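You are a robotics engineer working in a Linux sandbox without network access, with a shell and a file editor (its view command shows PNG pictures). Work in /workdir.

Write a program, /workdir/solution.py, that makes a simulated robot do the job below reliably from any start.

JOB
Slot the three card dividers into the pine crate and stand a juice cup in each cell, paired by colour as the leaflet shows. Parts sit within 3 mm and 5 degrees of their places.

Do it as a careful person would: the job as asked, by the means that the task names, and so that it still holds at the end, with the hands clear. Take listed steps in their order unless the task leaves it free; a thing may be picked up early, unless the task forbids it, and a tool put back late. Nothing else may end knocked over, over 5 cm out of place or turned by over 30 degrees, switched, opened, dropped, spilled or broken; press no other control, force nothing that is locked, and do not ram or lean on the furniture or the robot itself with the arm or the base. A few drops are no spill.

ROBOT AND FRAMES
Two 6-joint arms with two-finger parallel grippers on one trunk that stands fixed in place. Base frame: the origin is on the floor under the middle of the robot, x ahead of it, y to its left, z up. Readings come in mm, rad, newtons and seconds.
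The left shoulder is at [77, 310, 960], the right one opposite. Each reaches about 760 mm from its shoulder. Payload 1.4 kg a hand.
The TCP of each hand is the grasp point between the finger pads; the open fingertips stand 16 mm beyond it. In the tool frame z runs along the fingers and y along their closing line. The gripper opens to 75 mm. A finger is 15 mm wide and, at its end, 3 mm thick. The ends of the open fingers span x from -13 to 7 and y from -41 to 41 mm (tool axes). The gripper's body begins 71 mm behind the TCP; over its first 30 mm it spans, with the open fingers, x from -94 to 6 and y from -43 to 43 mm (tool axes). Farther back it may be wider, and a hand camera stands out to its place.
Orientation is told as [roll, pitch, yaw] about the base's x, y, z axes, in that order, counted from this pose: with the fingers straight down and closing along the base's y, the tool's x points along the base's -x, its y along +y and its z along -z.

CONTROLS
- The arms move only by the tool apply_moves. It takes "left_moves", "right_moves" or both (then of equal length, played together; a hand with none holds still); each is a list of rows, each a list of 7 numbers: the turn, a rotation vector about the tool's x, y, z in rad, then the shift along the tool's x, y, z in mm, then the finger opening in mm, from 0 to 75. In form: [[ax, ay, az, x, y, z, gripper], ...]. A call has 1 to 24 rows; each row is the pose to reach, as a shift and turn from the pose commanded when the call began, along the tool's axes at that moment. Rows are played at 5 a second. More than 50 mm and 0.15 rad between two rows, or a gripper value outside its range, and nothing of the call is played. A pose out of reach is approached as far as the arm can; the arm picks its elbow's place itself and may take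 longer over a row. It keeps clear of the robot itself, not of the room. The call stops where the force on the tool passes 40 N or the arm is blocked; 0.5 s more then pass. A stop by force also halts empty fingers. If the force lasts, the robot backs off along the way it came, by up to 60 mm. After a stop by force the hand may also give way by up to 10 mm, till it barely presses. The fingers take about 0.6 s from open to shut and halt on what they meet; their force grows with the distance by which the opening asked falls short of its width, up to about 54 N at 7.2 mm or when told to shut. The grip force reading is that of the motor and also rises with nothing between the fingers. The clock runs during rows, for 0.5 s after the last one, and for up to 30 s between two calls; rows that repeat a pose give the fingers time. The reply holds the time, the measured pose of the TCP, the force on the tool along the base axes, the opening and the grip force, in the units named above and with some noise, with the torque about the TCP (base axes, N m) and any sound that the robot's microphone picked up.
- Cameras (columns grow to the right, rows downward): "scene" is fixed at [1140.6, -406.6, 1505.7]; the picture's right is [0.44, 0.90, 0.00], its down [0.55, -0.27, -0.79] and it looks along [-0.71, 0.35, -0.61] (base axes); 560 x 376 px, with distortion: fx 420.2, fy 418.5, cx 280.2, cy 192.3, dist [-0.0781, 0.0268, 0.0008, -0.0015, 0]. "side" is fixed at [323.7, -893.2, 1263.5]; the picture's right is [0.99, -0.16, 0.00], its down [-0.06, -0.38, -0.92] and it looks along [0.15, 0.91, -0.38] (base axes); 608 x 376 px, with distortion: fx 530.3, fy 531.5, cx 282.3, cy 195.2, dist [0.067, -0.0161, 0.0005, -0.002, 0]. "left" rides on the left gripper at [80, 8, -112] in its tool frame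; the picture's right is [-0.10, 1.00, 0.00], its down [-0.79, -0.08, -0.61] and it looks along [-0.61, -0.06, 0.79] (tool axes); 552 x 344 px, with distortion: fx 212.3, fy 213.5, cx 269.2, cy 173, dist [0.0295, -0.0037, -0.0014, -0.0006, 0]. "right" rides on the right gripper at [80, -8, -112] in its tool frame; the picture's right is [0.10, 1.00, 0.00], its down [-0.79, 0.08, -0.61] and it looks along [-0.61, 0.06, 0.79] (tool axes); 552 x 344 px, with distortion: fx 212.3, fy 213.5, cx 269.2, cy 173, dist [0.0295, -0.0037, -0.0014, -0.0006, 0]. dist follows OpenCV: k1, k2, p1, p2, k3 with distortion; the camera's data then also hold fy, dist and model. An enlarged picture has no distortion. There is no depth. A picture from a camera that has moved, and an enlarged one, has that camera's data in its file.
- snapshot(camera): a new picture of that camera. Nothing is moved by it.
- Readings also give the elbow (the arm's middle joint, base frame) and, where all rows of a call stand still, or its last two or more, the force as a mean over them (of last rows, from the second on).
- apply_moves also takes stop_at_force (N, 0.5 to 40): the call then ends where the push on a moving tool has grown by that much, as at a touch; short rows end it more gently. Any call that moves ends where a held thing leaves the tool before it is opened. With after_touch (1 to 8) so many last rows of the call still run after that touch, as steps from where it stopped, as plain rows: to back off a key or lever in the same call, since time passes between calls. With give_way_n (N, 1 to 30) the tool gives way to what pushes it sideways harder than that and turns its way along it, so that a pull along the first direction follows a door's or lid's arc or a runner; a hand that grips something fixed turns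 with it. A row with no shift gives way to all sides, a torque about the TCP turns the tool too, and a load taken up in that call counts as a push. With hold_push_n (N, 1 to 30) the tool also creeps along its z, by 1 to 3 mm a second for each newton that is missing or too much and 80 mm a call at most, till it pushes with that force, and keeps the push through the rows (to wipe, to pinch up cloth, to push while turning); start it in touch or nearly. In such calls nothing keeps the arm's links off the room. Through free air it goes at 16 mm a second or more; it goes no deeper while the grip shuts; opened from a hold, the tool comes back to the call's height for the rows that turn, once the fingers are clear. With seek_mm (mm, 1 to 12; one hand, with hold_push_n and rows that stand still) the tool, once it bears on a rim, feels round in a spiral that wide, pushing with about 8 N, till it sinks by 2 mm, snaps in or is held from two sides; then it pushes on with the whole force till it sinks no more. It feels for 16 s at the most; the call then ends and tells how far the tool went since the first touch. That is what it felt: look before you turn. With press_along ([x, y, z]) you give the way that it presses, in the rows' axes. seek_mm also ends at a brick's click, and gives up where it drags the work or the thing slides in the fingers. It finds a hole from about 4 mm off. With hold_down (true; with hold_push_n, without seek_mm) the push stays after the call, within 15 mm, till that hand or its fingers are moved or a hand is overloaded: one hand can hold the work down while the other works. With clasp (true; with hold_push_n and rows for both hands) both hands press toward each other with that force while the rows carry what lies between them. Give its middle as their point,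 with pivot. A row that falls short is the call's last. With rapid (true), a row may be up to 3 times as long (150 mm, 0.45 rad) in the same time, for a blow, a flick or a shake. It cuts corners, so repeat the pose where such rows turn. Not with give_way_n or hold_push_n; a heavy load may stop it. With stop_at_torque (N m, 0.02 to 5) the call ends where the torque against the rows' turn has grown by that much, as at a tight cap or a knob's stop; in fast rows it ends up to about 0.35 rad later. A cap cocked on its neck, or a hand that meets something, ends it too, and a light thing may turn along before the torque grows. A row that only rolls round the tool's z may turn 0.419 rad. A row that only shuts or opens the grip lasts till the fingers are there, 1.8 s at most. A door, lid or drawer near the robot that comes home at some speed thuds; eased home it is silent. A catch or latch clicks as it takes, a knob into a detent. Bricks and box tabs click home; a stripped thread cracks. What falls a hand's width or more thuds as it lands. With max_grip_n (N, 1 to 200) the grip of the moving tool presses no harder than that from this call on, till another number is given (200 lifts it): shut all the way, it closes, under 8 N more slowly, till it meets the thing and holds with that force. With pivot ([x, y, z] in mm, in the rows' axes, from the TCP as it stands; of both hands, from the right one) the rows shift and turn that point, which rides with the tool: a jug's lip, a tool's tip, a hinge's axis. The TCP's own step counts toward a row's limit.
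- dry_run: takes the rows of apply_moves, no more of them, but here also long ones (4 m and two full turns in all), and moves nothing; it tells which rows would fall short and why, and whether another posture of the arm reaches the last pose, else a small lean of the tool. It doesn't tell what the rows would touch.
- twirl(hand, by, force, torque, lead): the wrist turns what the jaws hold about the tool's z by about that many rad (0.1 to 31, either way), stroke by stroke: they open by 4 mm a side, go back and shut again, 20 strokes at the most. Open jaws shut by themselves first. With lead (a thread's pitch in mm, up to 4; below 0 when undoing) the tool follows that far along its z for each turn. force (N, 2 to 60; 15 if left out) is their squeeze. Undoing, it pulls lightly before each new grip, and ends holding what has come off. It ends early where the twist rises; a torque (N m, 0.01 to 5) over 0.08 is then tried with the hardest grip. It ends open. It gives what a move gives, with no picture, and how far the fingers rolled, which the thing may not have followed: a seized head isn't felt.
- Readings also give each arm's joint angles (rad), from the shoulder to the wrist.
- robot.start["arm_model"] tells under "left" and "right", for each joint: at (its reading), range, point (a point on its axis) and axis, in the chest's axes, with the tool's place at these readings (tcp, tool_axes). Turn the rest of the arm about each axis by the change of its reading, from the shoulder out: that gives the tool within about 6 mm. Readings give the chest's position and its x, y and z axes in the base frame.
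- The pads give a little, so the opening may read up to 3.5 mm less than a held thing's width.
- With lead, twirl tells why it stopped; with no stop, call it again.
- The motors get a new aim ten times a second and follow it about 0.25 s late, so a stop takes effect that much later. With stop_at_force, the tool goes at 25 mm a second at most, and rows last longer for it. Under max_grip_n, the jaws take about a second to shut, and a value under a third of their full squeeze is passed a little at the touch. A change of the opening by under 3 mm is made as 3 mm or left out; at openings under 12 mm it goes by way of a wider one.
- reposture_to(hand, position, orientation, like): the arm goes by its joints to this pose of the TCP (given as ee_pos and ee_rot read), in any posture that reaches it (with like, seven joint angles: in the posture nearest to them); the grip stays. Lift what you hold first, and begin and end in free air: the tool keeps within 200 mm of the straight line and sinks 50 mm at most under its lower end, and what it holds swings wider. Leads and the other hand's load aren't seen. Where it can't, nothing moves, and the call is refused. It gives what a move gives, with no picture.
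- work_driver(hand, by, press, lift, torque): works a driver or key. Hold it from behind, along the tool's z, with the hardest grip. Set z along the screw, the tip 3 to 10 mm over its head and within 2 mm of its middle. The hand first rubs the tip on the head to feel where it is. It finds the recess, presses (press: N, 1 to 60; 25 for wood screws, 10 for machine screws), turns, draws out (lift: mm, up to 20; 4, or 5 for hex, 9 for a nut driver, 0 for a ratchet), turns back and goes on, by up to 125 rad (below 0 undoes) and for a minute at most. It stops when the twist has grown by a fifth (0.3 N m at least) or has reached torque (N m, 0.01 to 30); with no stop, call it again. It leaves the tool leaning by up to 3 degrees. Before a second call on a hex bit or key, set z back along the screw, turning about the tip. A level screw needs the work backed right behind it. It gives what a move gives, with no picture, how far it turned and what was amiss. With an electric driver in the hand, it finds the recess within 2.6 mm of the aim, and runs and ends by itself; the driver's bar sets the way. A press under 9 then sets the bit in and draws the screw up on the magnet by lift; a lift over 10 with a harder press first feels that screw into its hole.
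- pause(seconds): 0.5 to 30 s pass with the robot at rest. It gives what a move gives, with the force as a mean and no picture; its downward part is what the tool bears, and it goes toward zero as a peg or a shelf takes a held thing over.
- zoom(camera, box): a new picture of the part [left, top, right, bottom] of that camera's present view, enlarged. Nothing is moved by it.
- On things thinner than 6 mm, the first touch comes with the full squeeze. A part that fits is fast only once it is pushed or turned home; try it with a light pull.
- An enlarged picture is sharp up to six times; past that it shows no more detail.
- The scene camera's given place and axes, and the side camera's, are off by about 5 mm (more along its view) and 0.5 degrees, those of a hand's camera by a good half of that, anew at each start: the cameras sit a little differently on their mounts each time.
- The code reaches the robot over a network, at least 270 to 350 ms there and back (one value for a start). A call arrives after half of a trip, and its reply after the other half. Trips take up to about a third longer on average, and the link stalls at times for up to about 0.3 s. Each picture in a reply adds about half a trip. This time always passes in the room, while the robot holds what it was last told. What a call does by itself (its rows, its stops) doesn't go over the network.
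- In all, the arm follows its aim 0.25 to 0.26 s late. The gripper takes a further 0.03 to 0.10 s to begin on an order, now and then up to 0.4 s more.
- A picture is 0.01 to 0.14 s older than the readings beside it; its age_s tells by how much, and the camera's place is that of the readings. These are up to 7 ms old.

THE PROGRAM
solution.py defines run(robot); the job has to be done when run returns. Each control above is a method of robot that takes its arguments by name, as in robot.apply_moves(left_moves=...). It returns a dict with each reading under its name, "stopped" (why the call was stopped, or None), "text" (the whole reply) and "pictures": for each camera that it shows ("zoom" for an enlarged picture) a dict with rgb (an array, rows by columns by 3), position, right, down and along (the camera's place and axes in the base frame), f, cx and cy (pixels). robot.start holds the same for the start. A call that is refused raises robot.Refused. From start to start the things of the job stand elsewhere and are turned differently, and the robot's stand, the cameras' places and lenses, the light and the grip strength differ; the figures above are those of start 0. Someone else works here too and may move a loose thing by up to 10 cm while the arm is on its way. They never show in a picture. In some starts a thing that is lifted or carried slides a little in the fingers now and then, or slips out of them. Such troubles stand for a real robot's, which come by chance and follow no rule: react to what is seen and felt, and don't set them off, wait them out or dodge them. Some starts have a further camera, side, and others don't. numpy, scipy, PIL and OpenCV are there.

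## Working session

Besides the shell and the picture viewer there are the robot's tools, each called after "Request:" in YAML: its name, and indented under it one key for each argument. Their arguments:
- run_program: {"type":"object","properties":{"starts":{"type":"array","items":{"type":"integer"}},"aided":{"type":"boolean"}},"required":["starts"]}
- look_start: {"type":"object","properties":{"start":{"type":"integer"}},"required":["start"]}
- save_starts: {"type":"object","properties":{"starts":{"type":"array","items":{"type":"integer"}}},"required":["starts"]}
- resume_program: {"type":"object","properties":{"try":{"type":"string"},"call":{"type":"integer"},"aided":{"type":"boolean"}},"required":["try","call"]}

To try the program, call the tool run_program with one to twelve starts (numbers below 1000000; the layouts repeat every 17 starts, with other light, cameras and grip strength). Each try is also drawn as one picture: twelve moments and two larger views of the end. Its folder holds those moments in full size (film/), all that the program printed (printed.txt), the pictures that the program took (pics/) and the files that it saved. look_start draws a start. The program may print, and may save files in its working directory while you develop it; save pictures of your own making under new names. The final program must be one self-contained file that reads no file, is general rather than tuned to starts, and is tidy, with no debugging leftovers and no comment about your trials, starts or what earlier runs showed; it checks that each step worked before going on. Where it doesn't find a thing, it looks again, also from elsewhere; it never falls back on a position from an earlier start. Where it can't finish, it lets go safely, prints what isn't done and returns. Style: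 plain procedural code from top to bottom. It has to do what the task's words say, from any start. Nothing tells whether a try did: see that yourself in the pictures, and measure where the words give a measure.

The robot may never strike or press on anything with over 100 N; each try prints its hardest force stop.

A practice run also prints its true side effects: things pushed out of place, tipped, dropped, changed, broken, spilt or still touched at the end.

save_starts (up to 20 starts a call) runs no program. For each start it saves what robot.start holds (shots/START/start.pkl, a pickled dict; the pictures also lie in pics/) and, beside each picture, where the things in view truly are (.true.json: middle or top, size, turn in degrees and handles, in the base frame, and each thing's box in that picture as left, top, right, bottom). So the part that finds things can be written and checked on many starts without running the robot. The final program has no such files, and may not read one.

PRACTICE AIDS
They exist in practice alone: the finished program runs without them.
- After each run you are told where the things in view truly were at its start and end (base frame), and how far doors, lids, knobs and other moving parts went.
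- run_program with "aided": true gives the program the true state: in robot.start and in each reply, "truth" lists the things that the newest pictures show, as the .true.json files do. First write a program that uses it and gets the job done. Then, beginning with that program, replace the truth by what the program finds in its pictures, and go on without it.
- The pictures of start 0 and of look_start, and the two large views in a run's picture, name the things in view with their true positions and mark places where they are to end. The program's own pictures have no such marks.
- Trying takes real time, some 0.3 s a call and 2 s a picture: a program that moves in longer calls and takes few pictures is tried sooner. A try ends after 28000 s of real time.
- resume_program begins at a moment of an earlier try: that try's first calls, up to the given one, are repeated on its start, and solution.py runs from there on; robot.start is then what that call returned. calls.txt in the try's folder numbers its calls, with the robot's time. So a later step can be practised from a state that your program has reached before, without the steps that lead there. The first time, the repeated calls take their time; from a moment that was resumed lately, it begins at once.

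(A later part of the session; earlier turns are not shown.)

View /workdir/v/a.png

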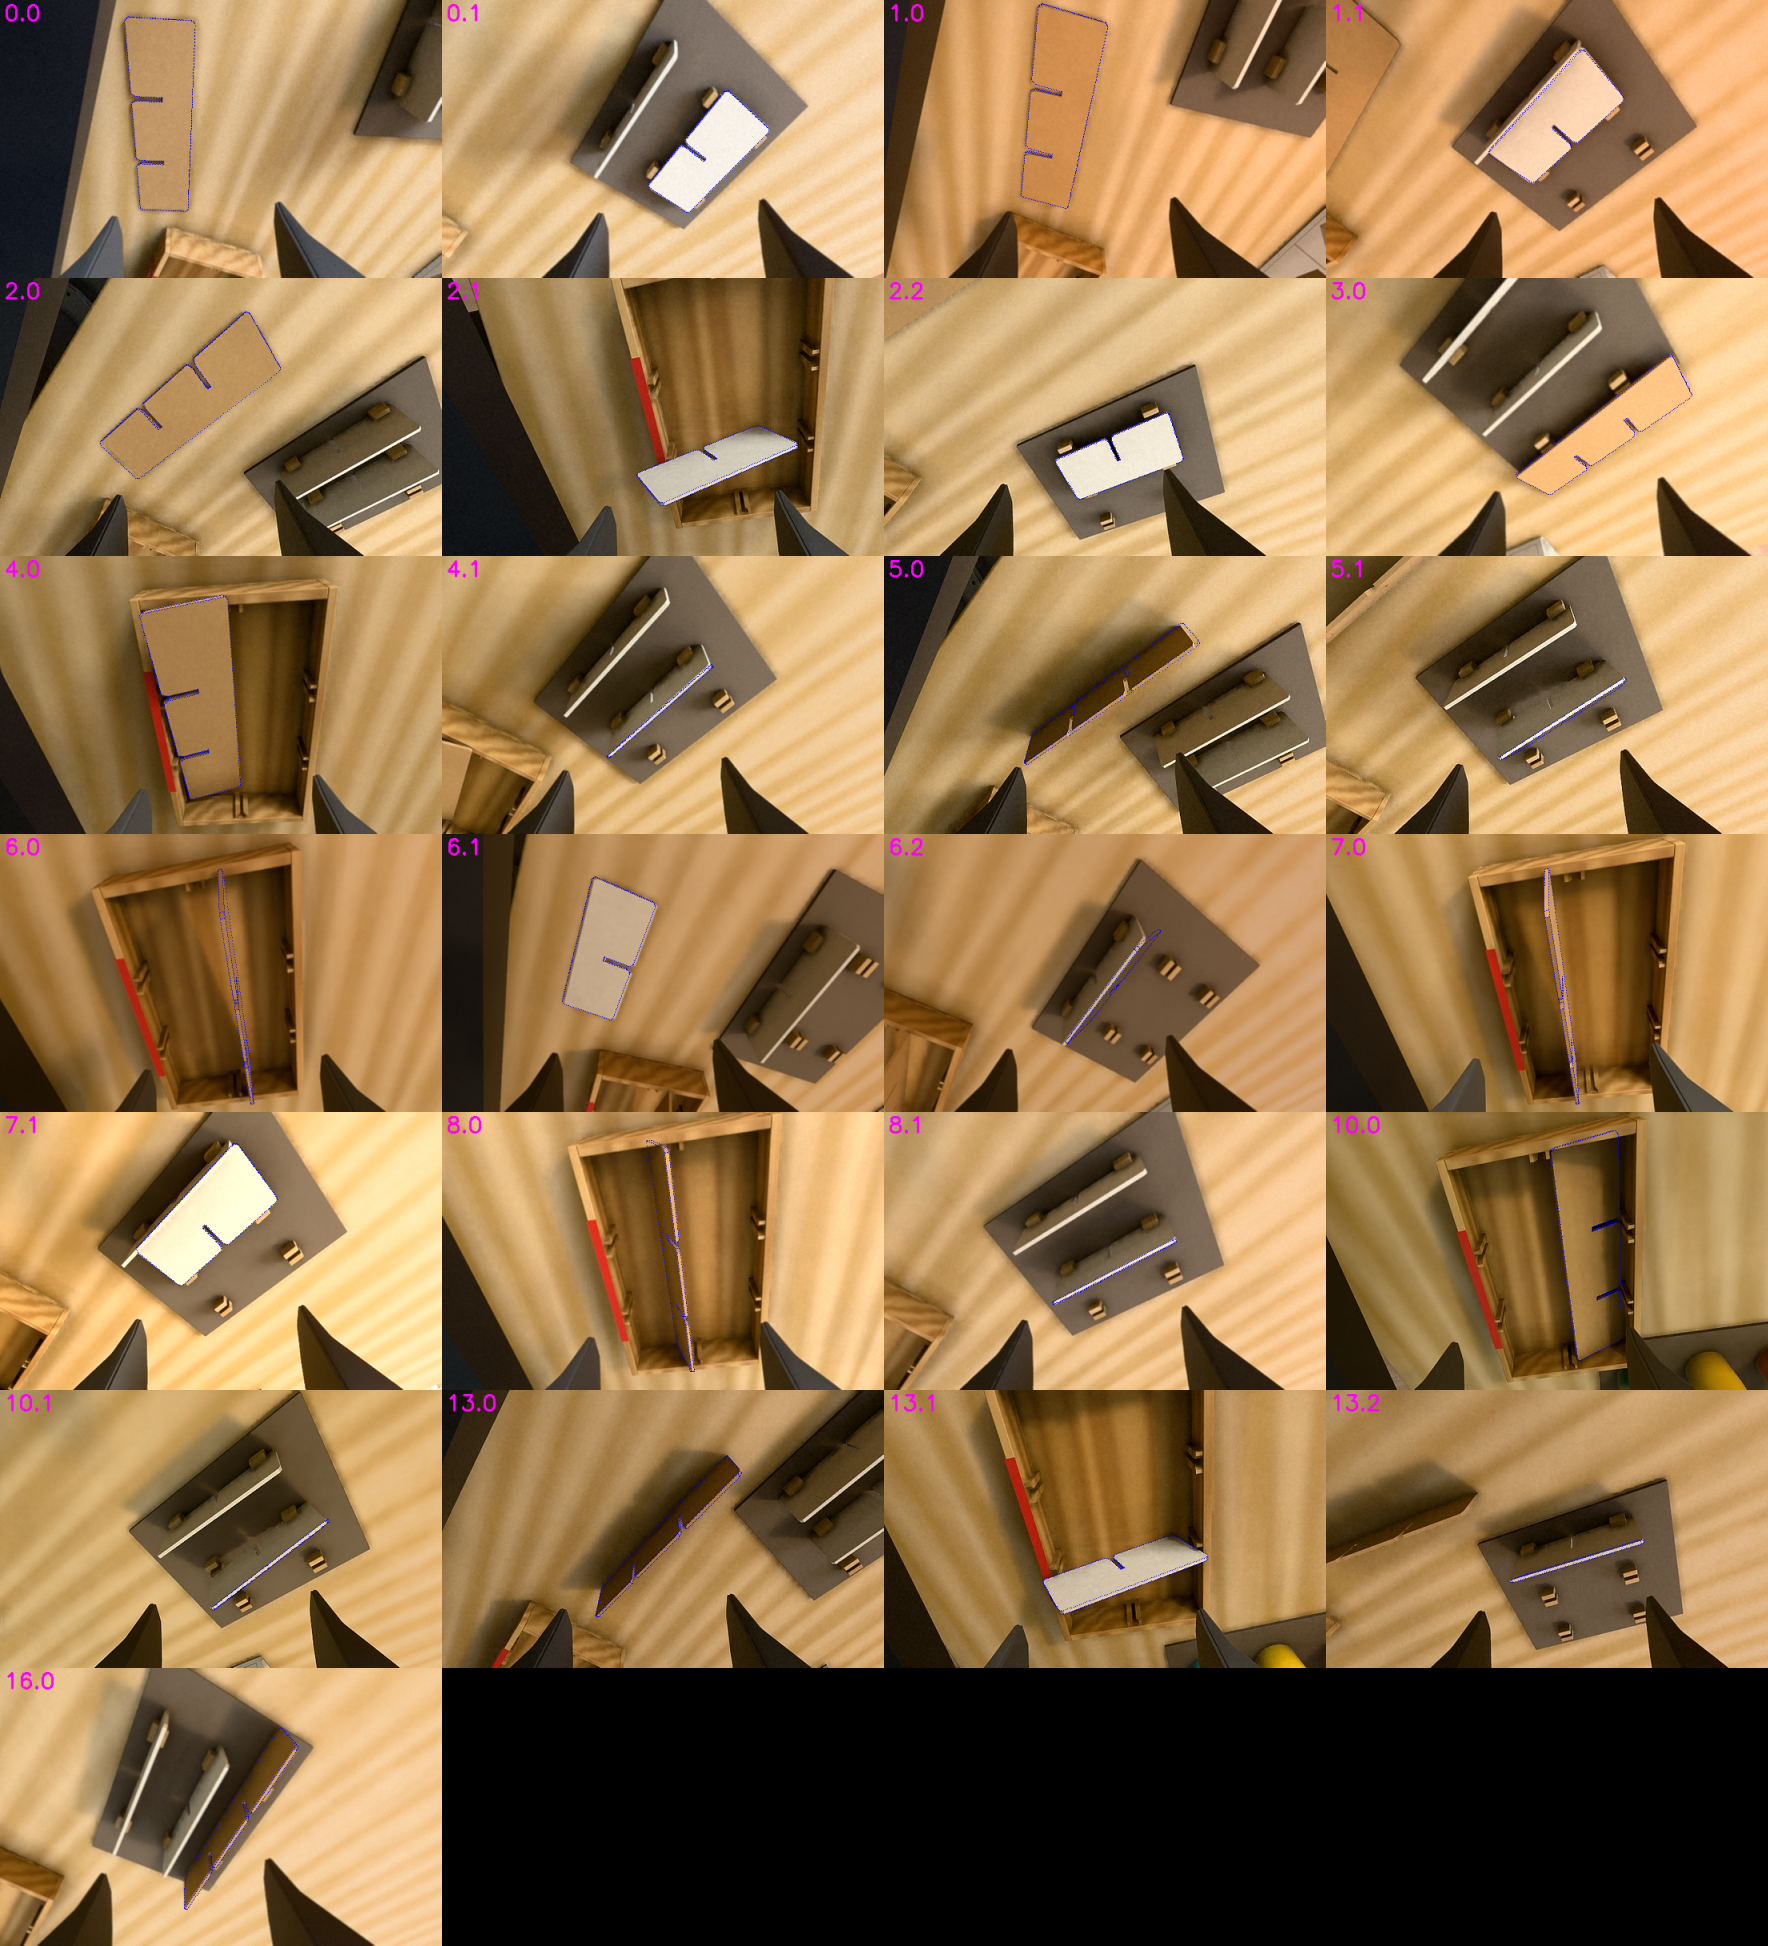

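```bash
cd /workdir && sed -n 75,100p runs/010_start5/log.txt | cut -c1-170; ls runs/010_start5/pics | grep png | sed -n 14,34p | tr '\n' ' '; grep -n zoom runs/010_start5/calls.txt | sed -n 10,28p | tr '\n' ' '; cat runs/010_start5/pics/$(ls runs/010_start5/pics | grep zoom.json | sed -n 15p)
```

```text
      f23 c104 m0.63 col0.20 n379 d[-0.3  0.  -0.3][ 1.6 -1.7 -1.1]
    sight left crate OK (352,-1,740 y-90.8) tool(350,0,844 h-90 t16) slant[-2.7 -5.1  0. ] lift5.8
      f24 c105 m0.61 col0.22 n314 d[ 0.  0. -0.][ 0.2  0.1 -0.1]
    sight right crate OK (349,-18,740 y-92.0) tool(261,-212,984 h65 t27) slant[-0.9 -1.1 -0. ] lift4.2
      f25 c105 m0.52 col0.00 n163 d[ 0.2 -0.2 -0.3][-0.  -0.1  0.2]
  gauge (-4.0,1.0,42.1 r[0.3 0.2 0.1]) grip(19.4,0.4,59.3 r[   0.1 -164.3   -3.9]) F[-1.3  3.8  4.1] op2.3
withdraw c105 [] t=404
      f26 c109 m0.64 col0.20 n378 d[-0.1  0.1 -0.1][-1.2  0.3  1.3]
    sight left crate OK (353,-0,740 y-90.9) tool(347,-1,882 h-91 t15) slant[-2.7 -5.2 -0. ] lift4.5
      f27 c110 m0.63 col0.22 n271 d[-0.  0.  0.][-0.  -0.1  0. ]
    sight right crate OK (349,-18,740 y-92.0) tool(261,-212,984 h65 t27) slant[-0.9 -1.1  0. ] lift4.3
      f28 c110 m0.53 col0.00 n176 d[ 0.  -0.2  0.1][0.3 0.1 0.1]
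  gauge (-1.9,-3.1,79.5 r[-0.4  0.3  0.1]) grip(19.1,0.5,59.4 r[  -0.  -164.5   -3.8]) F[-1.   0.9  0.9] op2.3
lower_card c110 [0] t=428
    home c112 True miss[-0.1  0.2  0.2  0.2  0.1  0.5] reach83
      f29 c113 m0.65 col0.20 n390 d[ 0.1 -0.   0.3][-0.4  0.7 -0.9]
    sight left crate OK (353,0,740 y-90.6) tool(350,-3,859 h-90 t16) slant[-2.8 -5.1  0. ] lift5.4
      f30 c114 m0.63 col0.22 n288 d[ 0. -0.  0.][ 0.   0.1 -0. ]
    sight right crate OK (349,-18,740 y-92.0) tool(261,-212,984 h65 t27) slant[-0.9 -1.1  0. ] lift4.3
      f31 c114 m0.53 col0.00 n168 d[ 0.   0.1 -0. ][-0.2 -0.   0.1]
  gauge (0.8,-0.2,57.3 r[-0.1 -0.1 -0.1]) grip(19.3,0.5,59.2 r[   0.  -164.4   -3.8]) F[ 0.2 -0.5  1.2] op2.3
    sink c119 True miss[-1.1  0.7  0.5] F[-0.2  2.4  4.3]
      f32 c120 m0.61 col0.20 n391 d[ 0.   0.  -0.1][ 0.9 -0.5 -0.4]
    sight left crate OK (352,-0,740 y-90.7) tool(349,-2,841 h-90 t16) slant[-2.8 -5.1  0. ] lift5.8
      f33 c121 m0.60 col0.22 n314 d[0. 0. 0.][-0.   0.1 -0.1]
    sight right crate OK (349,-18,740 y-92.0) tool(261,-212,984 h65 t27) slant[-0.9 -1.  -0. ] lift4.5
043_zoom.png 047_zoom.png 049_zoom.png 057_zoom.png 068_zoom.png 072_zoom.png 076_zoom.png 086_zoom.png 101_zoom.png 102_zoom.png 113_zoom.png 114_zoom.png 122_zoom.png 123_zoom.png 130_zoom.png 131_zoom.png 136_zoom.png 137_zoom.png 140_zoom.png 141_zoom.png 148_zoom.png 44:44 85.1 s zoom 52:52 102.3 s zoom 55:55 107.6 s zoom 58:58 112.1 s zoom 67:67 124.7 s zoom 78:78 153.6 s zoom 79:79 154.7 s zoom 89:89 168.3 s zoom 90:90 169.5 s zoom 97:97 178.1 s zoom 98:98 178.9 s zoom 104:104 187.4 s zoom 105:105 188.3 s zoom 109:109 195.6 s zoom 110:110 196.7 s zoom 113:113 200.7 s zoom 114:114 201.7 s zoom 120:120 210.2 s zoom 121:121 211.0 s zoom {"position": [368.7, 98.5, 970.9], "right": [0.9949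, -0.1013, -0.003], "down": [-0.0681, -0.69, 0.7206], "along": [-0.0751, -0.7168, -0.6934], "f": 334.7, "cx": 291.5, "cy": 267.6, "age_s": 0.037}
```

```bash
cd /workdir; ls; ls dev; wc -l dev/p*.py; cat build.sh mk.sh
```

```text
build.sh
dev
dev_v10
mk.sh
mont.py
pics
runs
shots
show_starts.py
solution.py
start0
sumlog.py
v
base0.py
cal.py
cal2.py
cal3.py
cal4.py
cal5.py
dbg.py
e1.py
e2.py
e3.py
e4.py
e5.py
l_drop.py
lay.py
p1_geom.py
p2_vis.py
p3_arm.py
p4_find.py
p5_look.py
p6_work.py
p7_set.py
p8_lost.py
p9_run.py
s_rel.py
t_drop.py
t_find.py
t_off.py
t_plan.py
t_reach.py
tools.py
tv.py
vis0.py
x_drops.py
x_look9.py
x_pinch0.py
x_pinch9.py
  234 dev/p1_geom.py
  247 dev/p2_vis.py
  197 dev/p3_arm.py
  134 dev/p4_find.py
  125 dev/p5_look.py
  133 dev/p6_work.py
  419 dev/p7_set.py
   64 dev/p8_lost.py
   27 dev/p9_run.py
 1580 total
#!/bin/sh
cd /workdir
if [ "$1" = final ]; then cat dev/p[1-9]_*.py > solution.py; else cat dev/p[1-9]_*.py dev/dbg.py > solution.py; fi
python3 -m pyflakes solution.py 2>/dev/null; python3 -c "import ast;ast.parse(open('solution.py').read())"
#!/bin/sh
# usage: mk.sh experiment  -> solution.py = parts + dbg + dev/x_<experiment>.py
cd /workdir
cat dev/p[1-9]_*.py dev/dbg.py dev/x_$1.py > solution.py
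python3 -c "import ast;ast.parse(open('solution.py').read())"
```

```bash
cd /workdir; cat dev/p1_geom.py dev/p2_vis.py
```

```text
import cv2
import numpy as np
from scipy.ndimage import gaussian_filter1d
from scipy.spatial import ConvexHull
from scipy.spatial.transform import Rotation

RANDOM = np.random.default_rng(1)
UP = np.array([0.0, 0.0, 1.0])
TABLE_Z = 740.0


# ---------------------------------------------------------------- poses (4 x 4, mm)

def turn(vector):
    return Rotation.from_rotvec(np.asarray(vector, float)).as_matrix()


def turn_of(matrix):
    return Rotation.from_matrix(matrix[:3, :3]).as_rotvec()


def pose(position=(0, 0, 0), rotation=np.eye(3)):
    result = np.eye(4)
    result[:3, :3] = rotation
    result[:3, 3] = position
    return result


def shift(x=0.0, y=0.0, z=0.0):
    return pose((x, y, z))


def spin(degrees):
    return pose(rotation=turn(UP * np.radians(degrees)))


def on_table(x, y, yaw):
    return shift(x, y, TABLE_Z) @ spin(yaw)


def inverse(frame):
    return pose(-frame[:3, :3].T @ frame[:3, 3], frame[:3, :3].T)


def carry(frame, points):
    return np.asarray(points, float) @ frame[:3, :3].T + frame[:3, 3]


def yaw_of(frame):
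    return np.degrees(np.arctan2(frame[1, 0], frame[0, 0]))


def lean_of(frame):
    return np.degrees(np.arccos(np.clip(frame[2, 2], -1, 1)))


def wrapped(degrees):
    return (degrees + 180) % 360 - 180


def levelled(frame):
    return on_table(frame[0, 3], frame[1, 3], yaw_of(frame))


def nudged(frame, twist):
    return frame @ pose(twist[3:], turn(twist[:3]))


def twist_between(first, second):
    step = inverse(first) @ second
    return np.r_[turn_of(step), step[:3, 3]]


def about(pivot, covariance):
    """The covariance of a body's twist, given that of a frame (the pivot) fixed in the body."""
    adjoint = np.zeros((6, 6))
    adjoint[:3, :3] = adjoint[3:, 3:] = pivot[:3, :3]
    adjoint[3:, :3] = np.cross(pivot[:3, 3], pivot[:3, :3].T).T
    return adjoint @ covariance @ adjoint.T


def doubt(degrees, millimetres, pivot=np.eye(4)):
    return about(pivot, np.diag(np.r_[np.radians(np.ones(3) * degrees), np.ones(3) * millimetres] ** 2))


def tool_pose(position, yaw=0.0, tilt=0.0):
    """Fingers down, heading along yaw (away from the camera), their tips swung ahead by tilt."""
    return pose(position) @ spin(yaw) @ pose(rotation=turn((0, np.radians(180 - tilt), 0)))


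def uprighting(axis):
    """The least turn that brings this axis upright."""
    hinge = np.cross(axis, UP)
    return turn(hinge * np.arctan2(np.linalg.norm(hinge), axis[2]) / max(np.linalg.norm(hinge), 1e-9))


# ---------------------------------------------------------------- shapes of the things

def solid(points):
    return np.unique(np.round(ConvexHull(np.asarray(points, float)).equations, 5), axis=0)


def corners(xs, ys, zs):
    return np.array([(x, y, z) for x in xs for y in ys for z in zs], float)


def ring(points):
    points = np.asarray(points, float)
    return list(zip(points, np.roll(points, -1, axis=0)))


def rectangle(x, y, z):
    return ring([(x, y, z), (-x, y, z), (-x, -y, z), (x, -y, z)])


def circle(radius, z, count=32):
    angles = np.arange(count) * 2 * np.pi / count
    return np.stack([radius * np.cos(angles), radius * np.sin(angles), np.full(count, z)], 1)


def dotted(lines, spacing=8.0):
    dots = [np.linspace(a, b, int(np.linalg.norm(b - a) / spacing) + 1, endpoint=False) for a, b in lines]
    return np.concatenate([np.zeros((0, 3)), *dots])


def shape(lines, solids, **more):
    """Edges that show in pictures, dots along them, and convex solids that hide what is behind."""
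    lines = np.array(lines, float).reshape(-1, 2, 3)
    return dict(lines=lines, dots=dotted(lines), solids=list(solids), **more)


def screen(body):
    """The body as a mere hindrance to the view."""
    return shape([], body["solids"])


def joined(*placed):
    """One rigid shape made of (shape, pose) pairs."""
    lines = [carry(frame, part["lines"]) for part, frame in placed]
    solids = [planes @ inverse(frame) for part, frame in placed for planes in part["solids"]]
    return shape(np.concatenate(lines), solids)


CRATE_X, CRATE_Y, CRATE_TOP, WALL, FLOOR = 109.0, 74.5, 52.0, 7.0, 6.0
PITCH = 69.0
LABEL_X, LABEL_FOOT = 60.0, 13.0
BOARD_X, BOARD_Y, BOARD_TOP = 105.0, 85.0, 6.0
CARD_HEIGHT, LONG_HALF, SHORT_HALF = 62.0, 101.0, 66.5
CUP_RADIUS, CUP_HEIGHT, CUP_MOUTH = 25.6, 88.0, 23.05
CUP_PROFILE = np.array([(23.65, 3.1), (24.25, 15.0), (25.0, 30.0), (26.0, 50.0), (25.85, 70.0), (CUP_RADIUS, CUP_HEIGHT)])


def crate_shape():
    """Origin under the crate's middle, x along it, the label on the -y side."""
    inner_x, inner_y = CRATE_X - WALL, CRATE_Y - WALL
    lines = rectangle(CRATE_X, CRATE_Y, CRATE_TOP) + rectangle(inner_x, inner_y, CRATE_TOP)
    lines += rectangle(inner_x, inner_y, FLOOR) + rectangle(CRATE_X, CRATE_Y, 0)
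    lines.append(((-LABEL_X, -CRATE_Y, LABEL_FOOT), (LABEL_X, -CRATE_Y, LABEL_FOOT)))
    solids = [solid(corners((-CRATE_X, CRATE_X), (-CRATE_Y, CRATE_Y), (0, FLOOR)))]
    for s in (-1, 1):
        solids.append(solid(corners((s * inner_x, s * CRATE_X), (-CRATE_Y, CRATE_Y), (0, CRATE_TOP))))
        solids.append(solid(corners((-CRATE_X, CRATE_X), (s * inner_y, s * CRATE_Y), (0, CRATE_TOP))))
        fold = (s * LABEL_X, -CRATE_Y, CRATE_TOP)
        lines += [(fold, (s * LABEL_X, -inner_y, CRATE_TOP)), (fold, (s * LABEL_X, -CRATE_Y, LABEL_FOOT))]
        for y in (-CRATE_Y, CRATE_Y):
            lines.append(((s * CRATE_X, y, 0), (s * CRATE_X, y, CRATE_TOP)))
    ribs = []
    for s in (-1, 1):
        side = [(2.0 * s, FLOOR), (2.0 * s, 45.3), (4.45 * s, 50.5), (7.2 * s, 50.5), (7.2 * s, FLOOR)]
        face, back = ([(u, depth, z) for u, z in side] for depth in (5.0, 0.0))
        ribs.append((shape(ring(face) + [(face[2], back[2]), (face[3], back[3]), (back[2], back[3])],
                           [solid(face + back)]), np.eye(4)))
    groove = joined(*ribs)
    places = [shift(s * inner_x) @ spin(90 * s) for s in (-1, 1)]
    places += [shift(s * PITCH / 2, t * inner_y) @ spin(90 + 90 * t) for s in (-1, 1) for t in (-1, 1)]
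    return joined((shape(lines, solids), np.eye(4)), *[(groove, place) for place in places])


def card_shape(half, slots, slots_up):
    """Origin in the middle of the foot edge, x along the card."""
    bevel, gap, mouth, throat, depth = 2.5, 2.1, 4.6, 4.5, 31.0
    edge = [(-half, bevel), (-half + bevel, 0)]
    for x in slots:
        edge += [(x - mouth, 0), (x - gap, throat), (x - gap, depth),
                 (x + gap, depth), (x + gap, throat), (x + mouth, 0)]
    edge += [(half - bevel, 0), (half, bevel), (half, CARD_HEIGHT - bevel), (half - bevel, CARD_HEIGHT),
             (-half + bevel, CARD_HEIGHT), (-half, CARD_HEIGHT - bevel)]
    if slots_up:
        edge = [(x, CARD_HEIGHT - z) for x, z in edge]
    front, back = ([(x, y, z) for x, z in edge] for y in (-1.5, 1.5))
    limits = [-half] + [x + s * gap for x in slots for s in (-1, 1)] + [half]
    spine = (0, CARD_HEIGHT - depth) if slots_up else (depth, CARD_HEIGHT)
    solids = [solid([p for p in front + back if low <= p[0] <= high])
              for low, high in zip(limits[::2], limits[1::2])]
    solids.append(solid(corners((-half + bevel, half - bevel), (-1.5, 1.5), spine)))
    return shape(ring(front) + ring(back) + list(zip(front, back)), solids, half=half)


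def cup_shape():
    """Origin in the middle of the foot. The edges that show depend on the eye: see lines_seen."""
    lines = ring(circle(CUP_RADIUS, CUP_HEIGHT)) + ring(circle(CUP_PROFILE[0, 0], 0))
    return shape(lines, [solid(np.concatenate([circle(r, z, 16) for r, z in CUP_PROFILE[[0, 3, 5]]]))], round=True)


def board_shape():
    """The dividers' board with its holders. Origin under its middle, x along the cards."""
    lines = rectangle(BOARD_X, BOARD_Y, BOARD_TOP)
    parts = [(shape(lines, [solid(corners((-BOARD_X, BOARD_X), (-BOARD_Y, BOARD_Y), (0, BOARD_TOP)))]), np.eye(4))]
    holder = shape(rectangle(8, 3, 22), [solid(corners((-8, 8), (-3, 3), (BOARD_TOP, 22)))])
    return joined(*parts, *[(holder, shift(x, y + s)) for x in (-50.5, 50.5) for y in (-60, 0, 60) for s in (-5, 5)])


def gripper_hulls(opening):
    """Generous hulls of the two fingers and the gripper's body, in the tool frame."""
    hulls = [corners((-97, 6), (-46, 46), (-130, -65))]
    for s in (-1, 1):
        inner = s * max(opening / 2 - 2, 0.3)
        hulls.append(np.r_[corners((-14, 8), (inner, inner + 7 * s), (17,)),
                           corners((-75, 6), (inner, inner + 29 * s), (-64,))])
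    return hulls


def hand_solids(opening):
    """The whole hand, with its wrist, its camera and the camera's bracket."""
    wrist = corners((-85, 5), (-42, 42), (-260, -130))
    camera = np.r_[corners((62, 104), (-30, 30), (-140, -94)), corners((0,), (-22, 22), (-135, -95))]
    return [solid(hull) for hull in gripper_hulls(opening) + [wrist, camera]]


CRATE = crate_shape()
LONG_CARD = card_shape(LONG_HALF, (-PITCH / 2, PITCH / 2), True)
SHORT_CARD = card_shape(SHORT_HALF, (0.0,), False)
CUP = cup_shape()
BOARD = board_shape()


# ---------------------------------------------------------------- pictures

def make_view(picture):
    """An undistorted picture with its camera; 'free' marks the pixels that show the room."""
    focal = np.array([picture["f"], picture.get("fy", picture["f"])], float)
    centre = np.array([picture["cx"], picture["cy"]], float) - 0.5
    rgb = np.ascontiguousarray(picture["rgb"])
    free = np.ones(rgb.shape[:2], np.uint8)
    if picture.get("dist") is not None:
        lens = np.array([[focal[0], 0, centre[0]], [0, focal[1], centre[1]], [0, 0, 1]])
        grid = cv2.initUndistortRectifyMap(lens, np.array(picture["dist"], float), None, lens,
                                           rgb.shape[1::-1], cv2.CV_32FC1)
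        rgb = cv2.remap(rgb, *grid, cv2.INTER_CUBIC, borderMode=cv2.BORDER_REPLICATE)
        free = cv2.remap(free, *grid, cv2.INTER_NEAREST)
    free = cv2.erode(free, np.ones((7, 7), np.uint8), borderValue=0)
    axes = Rotation.from_matrix(np.array([picture["right"], picture["down"], picture["along"]]).T)
    return dict(rgb=rgb, focal=focal, centre=centre, pose=pose(picture["position"], axes.as_matrix()),
                log=cv2.GaussianBlur(np.log(rgb.astype(np.float32) + 20), (0, 0), 0.7),
                inside=free > 0, free=free > 0, own=[])


def pixels(view, in_camera):
    return in_camera[..., :2] / np.maximum(in_camera[..., 2:], 1.0) * view["focal"] + view["centre"]


def pixels_of(view, points):
    return pixels(view, carry(inverse(view["pose"]), points))


def look_up(image, spots, layer=None):
    column = np.clip(np.rint(spots[..., 0]), 0, image.shape[-1] - 1).astype(int)
    row = np.clip(np.rint(spots[..., 1]), 0, image.shape[-2] - 1).astype(int)
    return image[row, column] if layer is None else image[layer, row, column]


def block_out(view, hulls):
    """Notes things that ride with the camera; the hulls are given in the view's frame."""
    covered = np.zeros(view["free"].shape, np.uint8)
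    for hull in hulls:
        in_camera = carry(inverse(view["pose"]), hull)
        view["own"].append(solid(in_camera))
        spots = np.clip(pixels(view, in_camera), -20000, 20000).astype(np.int32)
        cv2.fillConvexPoly(covered, cv2.convexHull(spots), 1)
    view["free"] = view["free"] & (covered == 0)


def hidden(points, solids, slack=0.25):
    """Which points (camera frame) lie behind one of the convex solids (camera frame)."""
    planes = np.concatenate(solids)
    starts = np.cumsum([0] + [len(s) for s in solids[:-1]])
    rate = planes[:, :3] @ points.T
    crossing = -(planes[:, 3:] + slack) / np.where(np.abs(rate) < 1e-9, 1e-9, rate)
    enters = np.maximum.reduceat(np.where(rate < 0, crossing, 0), starts)
    leaves = np.minimum.reduceat(np.where(rate >= 0, crossing, 1), starts)
    return (enters < leaves).any(0)


def lines_seen(body, eye):
    """The body's edges. A cup shows its mouth, its far lip, its near foot and two flanks."""
    if not body.get("round"):
        return body["lines"]
    radius, height = CUP_PROFILE.T
    away = max(np.hypot(eye[0], eye[1]), 1.0)
    angle = np.arccos(np.clip((radius + np.gradient(radius, height) * (eye[2] - height)) / away, -1, 1))
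    curves = [circle(CUP_MOUTH, CUP_HEIGHT)[np.arange(33) % 32], circle(CUP_RADIUS, CUP_HEIGHT)[8:25],
              circle(radius[0], height[0])[np.arange(-7, 8)]]
    curves += [np.stack([radius * np.cos(angle), s * radius * np.sin(angle), height], 1) for s in (-1, 1)]
    lines = np.concatenate([np.stack([curve[:-1], curve[1:]], 1) for curve in curves])
    return carry(spin(np.degrees(np.arctan2(eye[1], eye[0]))), lines)


def outline(view, body, frame, others=(), spacing=10.0):
    """Points along the body's edges that the view shows, with each one's stretch of edge."""
    to_camera = inverse(view["pose"]) @ frame
    lines = lines_seen(body, inverse(to_camera)[:3, 3])
    ends = pixels(view, carry(to_camera, lines))
    counts = np.clip(np.linalg.norm(ends[:, 1] - ends[:, 0], axis=1) / spacing + 0.7, 0, 80).astype(int)
    line = np.repeat(np.arange(len(lines)), counts)
    index = np.arange(len(line)) - np.repeat(np.cumsum(counts) - counts, counts)
    stretch = (lines[line, 1] - lines[line, 0]) / counts[line, None]
    points = lines[line, 0] + stretch * (index[:, None] + 0.5)
    in_camera = carry(to_camera, points)
    keep = (in_camera[:, 2] > 20) & look_up(view["inside"], pixels(view, in_camera))
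    solids = list(view["own"])
    for other, place in [(body, frame), *others]:
        from_camera = inverse(place) @ view["pose"]
        solids += [planes @ from_camera for planes in other["solids"]]
    keep[keep] = ~hidden(in_camera[keep], solids)
    return points[keep], stretch[keep]


def edge_geometry(view, frame, points, stretch):
    """Pixel, stretch in pixels, normal, and the normal motion per unit of the body's twist."""
    to_camera = inverse(view["pose"]) @ frame
    in_camera = carry(to_camera, points)
    spots = pixels(view, in_camera)
    along = pixels(view, carry(to_camera, points + stretch / 2)) \
        - pixels(view, carry(to_camera, points - stretch / 2))
    normal = along[:, ::-1] * (1, -1) / np.maximum(np.linalg.norm(along, axis=1, keepdims=True), 1e-6)
    scaled = normal * view["focal"] / in_camera[:, 2:]
    slope = np.c_[scaled, -(scaled * in_camera[:, :2]).sum(1) / in_camera[:, 2]] @ to_camera[:3, :3]
    return spots, along, normal, np.c_[np.cross(points, slope), slope]


def crispness(fine, broad):
    """How far a colour gradient stands out from its smooth surroundings, from 0 to 1."""
    size = np.sqrt((fine * fine).sum(-1)) + 1e-6
    excess = np.maximum(size - 0.8 * np.maximum((broad * fine).sum(-1), 0) / size, 0)
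    return excess / (excess + 0.03), excess


def nearest_edges(view, spots, along, normal, reach):
    """Distance along each normal to the likeliest edge, and that edge's strength."""
    steps = np.arange(-np.ceil(reach) - 6, np.ceil(reach) + 6.1, 0.5)
    grid = spots[:, None, None] + normal[:, None, None] * steps[None, :, None, None] \
        + along[:, None, None] * np.linspace(-0.36, 0.36, 5)[None, None, :, None]
    grid = grid.astype(np.float32).reshape(len(spots), -1, 2)
    profile = cv2.remap(view["log"], grid[..., 0], grid[..., 1], cv2.INTER_LINEAR,
                        borderMode=cv2.BORDER_REPLICATE).reshape(len(spots), len(steps), 5, 3).mean(2)
    fine = gaussian_filter1d(profile, 1.0, axis=1, order=1) * 2
    strength, size = crispness(fine, gaussian_filter1d(fine, 6.0, axis=1))
    peak = (size >= np.roll(size, 1, 1)) & (size > np.roll(size, -1, 1)) & (np.abs(steps) <= reach + 0.5)
    merit = peak * strength * np.exp(-0.5 * (steps / (0.7 * reach)) ** 2)
    best = np.clip(merit.argmax(1), 1, len(steps) - 2)
    rows = np.arange(len(spots))
    before, at, after = (size[rows, best + k] for k in (-1, 0, 1))
    fraction = np.clip((before - after) / np.minimum(2 * (before - 2 * at + after), -1e-9), -0.5, 0.5)
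    return steps[best] + fraction / 2, strength[rows, best] * peak[rows, best]


def refine(views, body, frame, expected, spread, others=(), reaches=(3.0, 2.0, 1.5, 1.0)):
    """Lays the body's edges on the pictures' edges. Gives the pose, its covariance,
    the match from 0 to 1 and the number of edge points in view."""
    stiffness = np.linalg.inv(spread)
    finest = min(view["focal"][0] for view in views)
    for reach in reaches:
        found = []
        for view in views:
            points, stretch = outline(view, body, frame, others)
            if len(points):
                spots, along, normal, slopes = edge_geometry(view, frame, points, stretch)
                scale = reach * (view["focal"][0] / finest) ** 0.7
                offset, strength = nearest_edges(view, spots, along, normal, scale)
                found.append(np.c_[slopes, offset, strength, np.full(len(points), scale)])
        if not found:
            return dict(pose=expected, spread=spread, match=0.0, count=0)
        found = np.concatenate(found)
        slopes, (offset, strength, scale) = found[:, :6], found[:, 6:].T
        pull = stiffness @ twist_between(frame, expected)
        twist = np.zeros(6)
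        for _ in range(5):
            weight = strength ** 2 / (1 + ((offset - slopes @ twist) / (0.45 * scale)) ** 2) ** 2
            twist = np.linalg.solve(slopes.T * weight @ slopes + stiffness, slopes.T * weight @ offset + pull)
        frame = nudged(frame, twist)
    match = np.mean(strength * np.exp(-0.5 * ((offset - slopes @ twist) / 0.8) ** 2))
    return dict(pose=frame, spread=np.linalg.inv(slopes.T * weight @ slopes + stiffness),
                match=match, count=len(found))


DIRECTIONS = 12


def edge_maps(view, blur):
    """For each edge direction, how near a crisp edge lies to each pixel, less what is usual there."""
    if "edges" not in view:
        across_x = cv2.Sobel(view["log"], cv2.CV_32F, 1, 0, ksize=1) / 2
        across_y = cv2.Sobel(view["log"], cv2.CV_32F, 0, 1, ksize=1) / 2
        x, y = np.meshgrid(np.arange(-5, 6), np.arange(-5, 6))
        view["edges"] = {0: []}
        for angle in np.arange(DIRECTIONS) * np.pi / DIRECTIONS:
            c, s = float(np.cos(angle)), float(np.sin(angle))
            kernel = np.exp(-0.5 * ((c * x + s * y) / 0.5) ** 2 - 0.5 * ((c * y - s * x) / 2.8) ** 2)
            fine = cv2.filter2D(c * across_x + s * across_y, -1, (kernel / kernel.sum()).astype(np.float32))
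            view["edges"][0].append(crispness(fine, cv2.GaussianBlur(fine, (0, 0), 2.5))[0] * view["free"])
    if blur not in view["edges"]:
        free = view["free"].astype(np.float32)
        share = cv2.blur(free, (31, 31)) + 1e-3
        layers = [cv2.GaussianBlur(layer, (0, 0), blur) for layer in view["edges"][0]]
        view["edges"][blur] = np.array([(layer - cv2.blur(layer, (31, 31)) / share) * free for layer in layers]) \
            * max(1.0, blur) ** 0.7
    return view["edges"][blur]


def spots_under(view, frame, twists, points):
    """Pixels of the body's points for each of many twists of its pose."""
    to_camera = inverse(view["pose"]) @ frame
    turns = (to_camera[:3, :3] @ turn(twists[:, :3])).astype(np.float32)
    places = carry(to_camera, twists[:, 3:]).astype(np.float32)
    return pixels(view, points.astype(np.float32) @ turns.transpose(0, 2, 1) + places[:, None])


def locate(views, body, expected, spread, others=(), patches=()):
    """Searches round the expected pose, from broad to fine, and refines the best candidates.
    Patches are (points, map, weight): parts of the body that should lie where a map of the first view is high."""
    samples, slopes = [], np.zeros((0, 6))
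    for view in views:
        points, stretch = outline(view, body, expected, others, 8.0)
        chosen = RANDOM.permutation(len(points))[:260 // len(views)]
        if len(chosen):
            _, _, normal, slope = edge_geometry(view, expected, points[chosen], stretch[chosen])
            layer = np.rint(np.arctan2(normal[:, 1], normal[:, 0]) / np.pi * DIRECTIONS).astype(int) % DIRECTIONS
            samples.append((view, points[chosen], layer))
            slopes = np.r_[slopes, slope]
    if len(slopes) < 12:
        return dict(pose=expected, spread=spread, match=0.0, count=0, colour=0.0)
    stiffness, motion = np.linalg.inv(spread), slopes.T @ slopes / len(slopes)

    def colour(twists):
        total = np.zeros(len(twists))
        for patch, values, weight in patches:
            total += weight * look_up(values, spots_under(views[0], expected, twists, patch)).mean(1)
        return total

    def colour_and_prior(twists):
        return colour(twists) - 0.003 * ((twists @ stiffness) * twists).sum(1)

    def merit(twists, blur):
        edges = sum(look_up(edge_maps(view, blur), spots_under(view, expected, twists, points), layer).sum(1)
                    for view, points, layer in samples)
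        return edges / len(slopes) + colour_and_prior(twists)

    def scatter(covariance, count):
        return RANDOM.standard_normal((count, 6)) @ np.linalg.cholesky(covariance).T

    wide = np.sqrt(np.trace(motion @ spread)) > 6
    twists = np.r_[np.zeros((1, 6)), scatter(spread * 1.4, 8000 if wide else 1500)]
    values = merit(twists, 3.0 if wide else 1.6)
    stages = ((160, 3.0, 3.0), (120, 2.2, 1.6), (80, 1.5, 1.6)) if wide else ()
    for keep, step, blur in stages + ((50, 1.2, 1.6), (40, 0.9, 0.8), (24, 0.6, 0.8)):
        twists = twists[np.argsort(-values)[:keep]]
        for _ in range(2):
            steps = scatter(np.linalg.inv(motion * 4 / step ** 2 + stiffness * 4), keep * 20).reshape(keep, 20, 6)
            steps[:, 0] = 0
            brood = twists[:, None] + steps
            values = merit(brood.reshape(-1, 6), blur).reshape(keep, 20)
            twists, values = brood[np.arange(keep), values.argmax(1)], values.max(1)
    distinct = []
    for twist in twists[np.argsort(-values)]:
        if len(distinct) < 4 and all((twist - t) @ motion @ (twist - t) > 1.5 ** 2 for t in distinct):
            distinct.append(twist)
    results = [refine(views, body, nudged(expected, twist), expected, spread, others, (2.5, 1.8, 1.3, 1.0))
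               for twist in distinct]
    twists = np.array([twist_between(expected, fit["pose"]) for fit in results])
    best = int(np.argmax(colour_and_prior(twists) + [fit["match"] for fit in results]))
    return dict(results[best], colour=colour(twists)[best])
```

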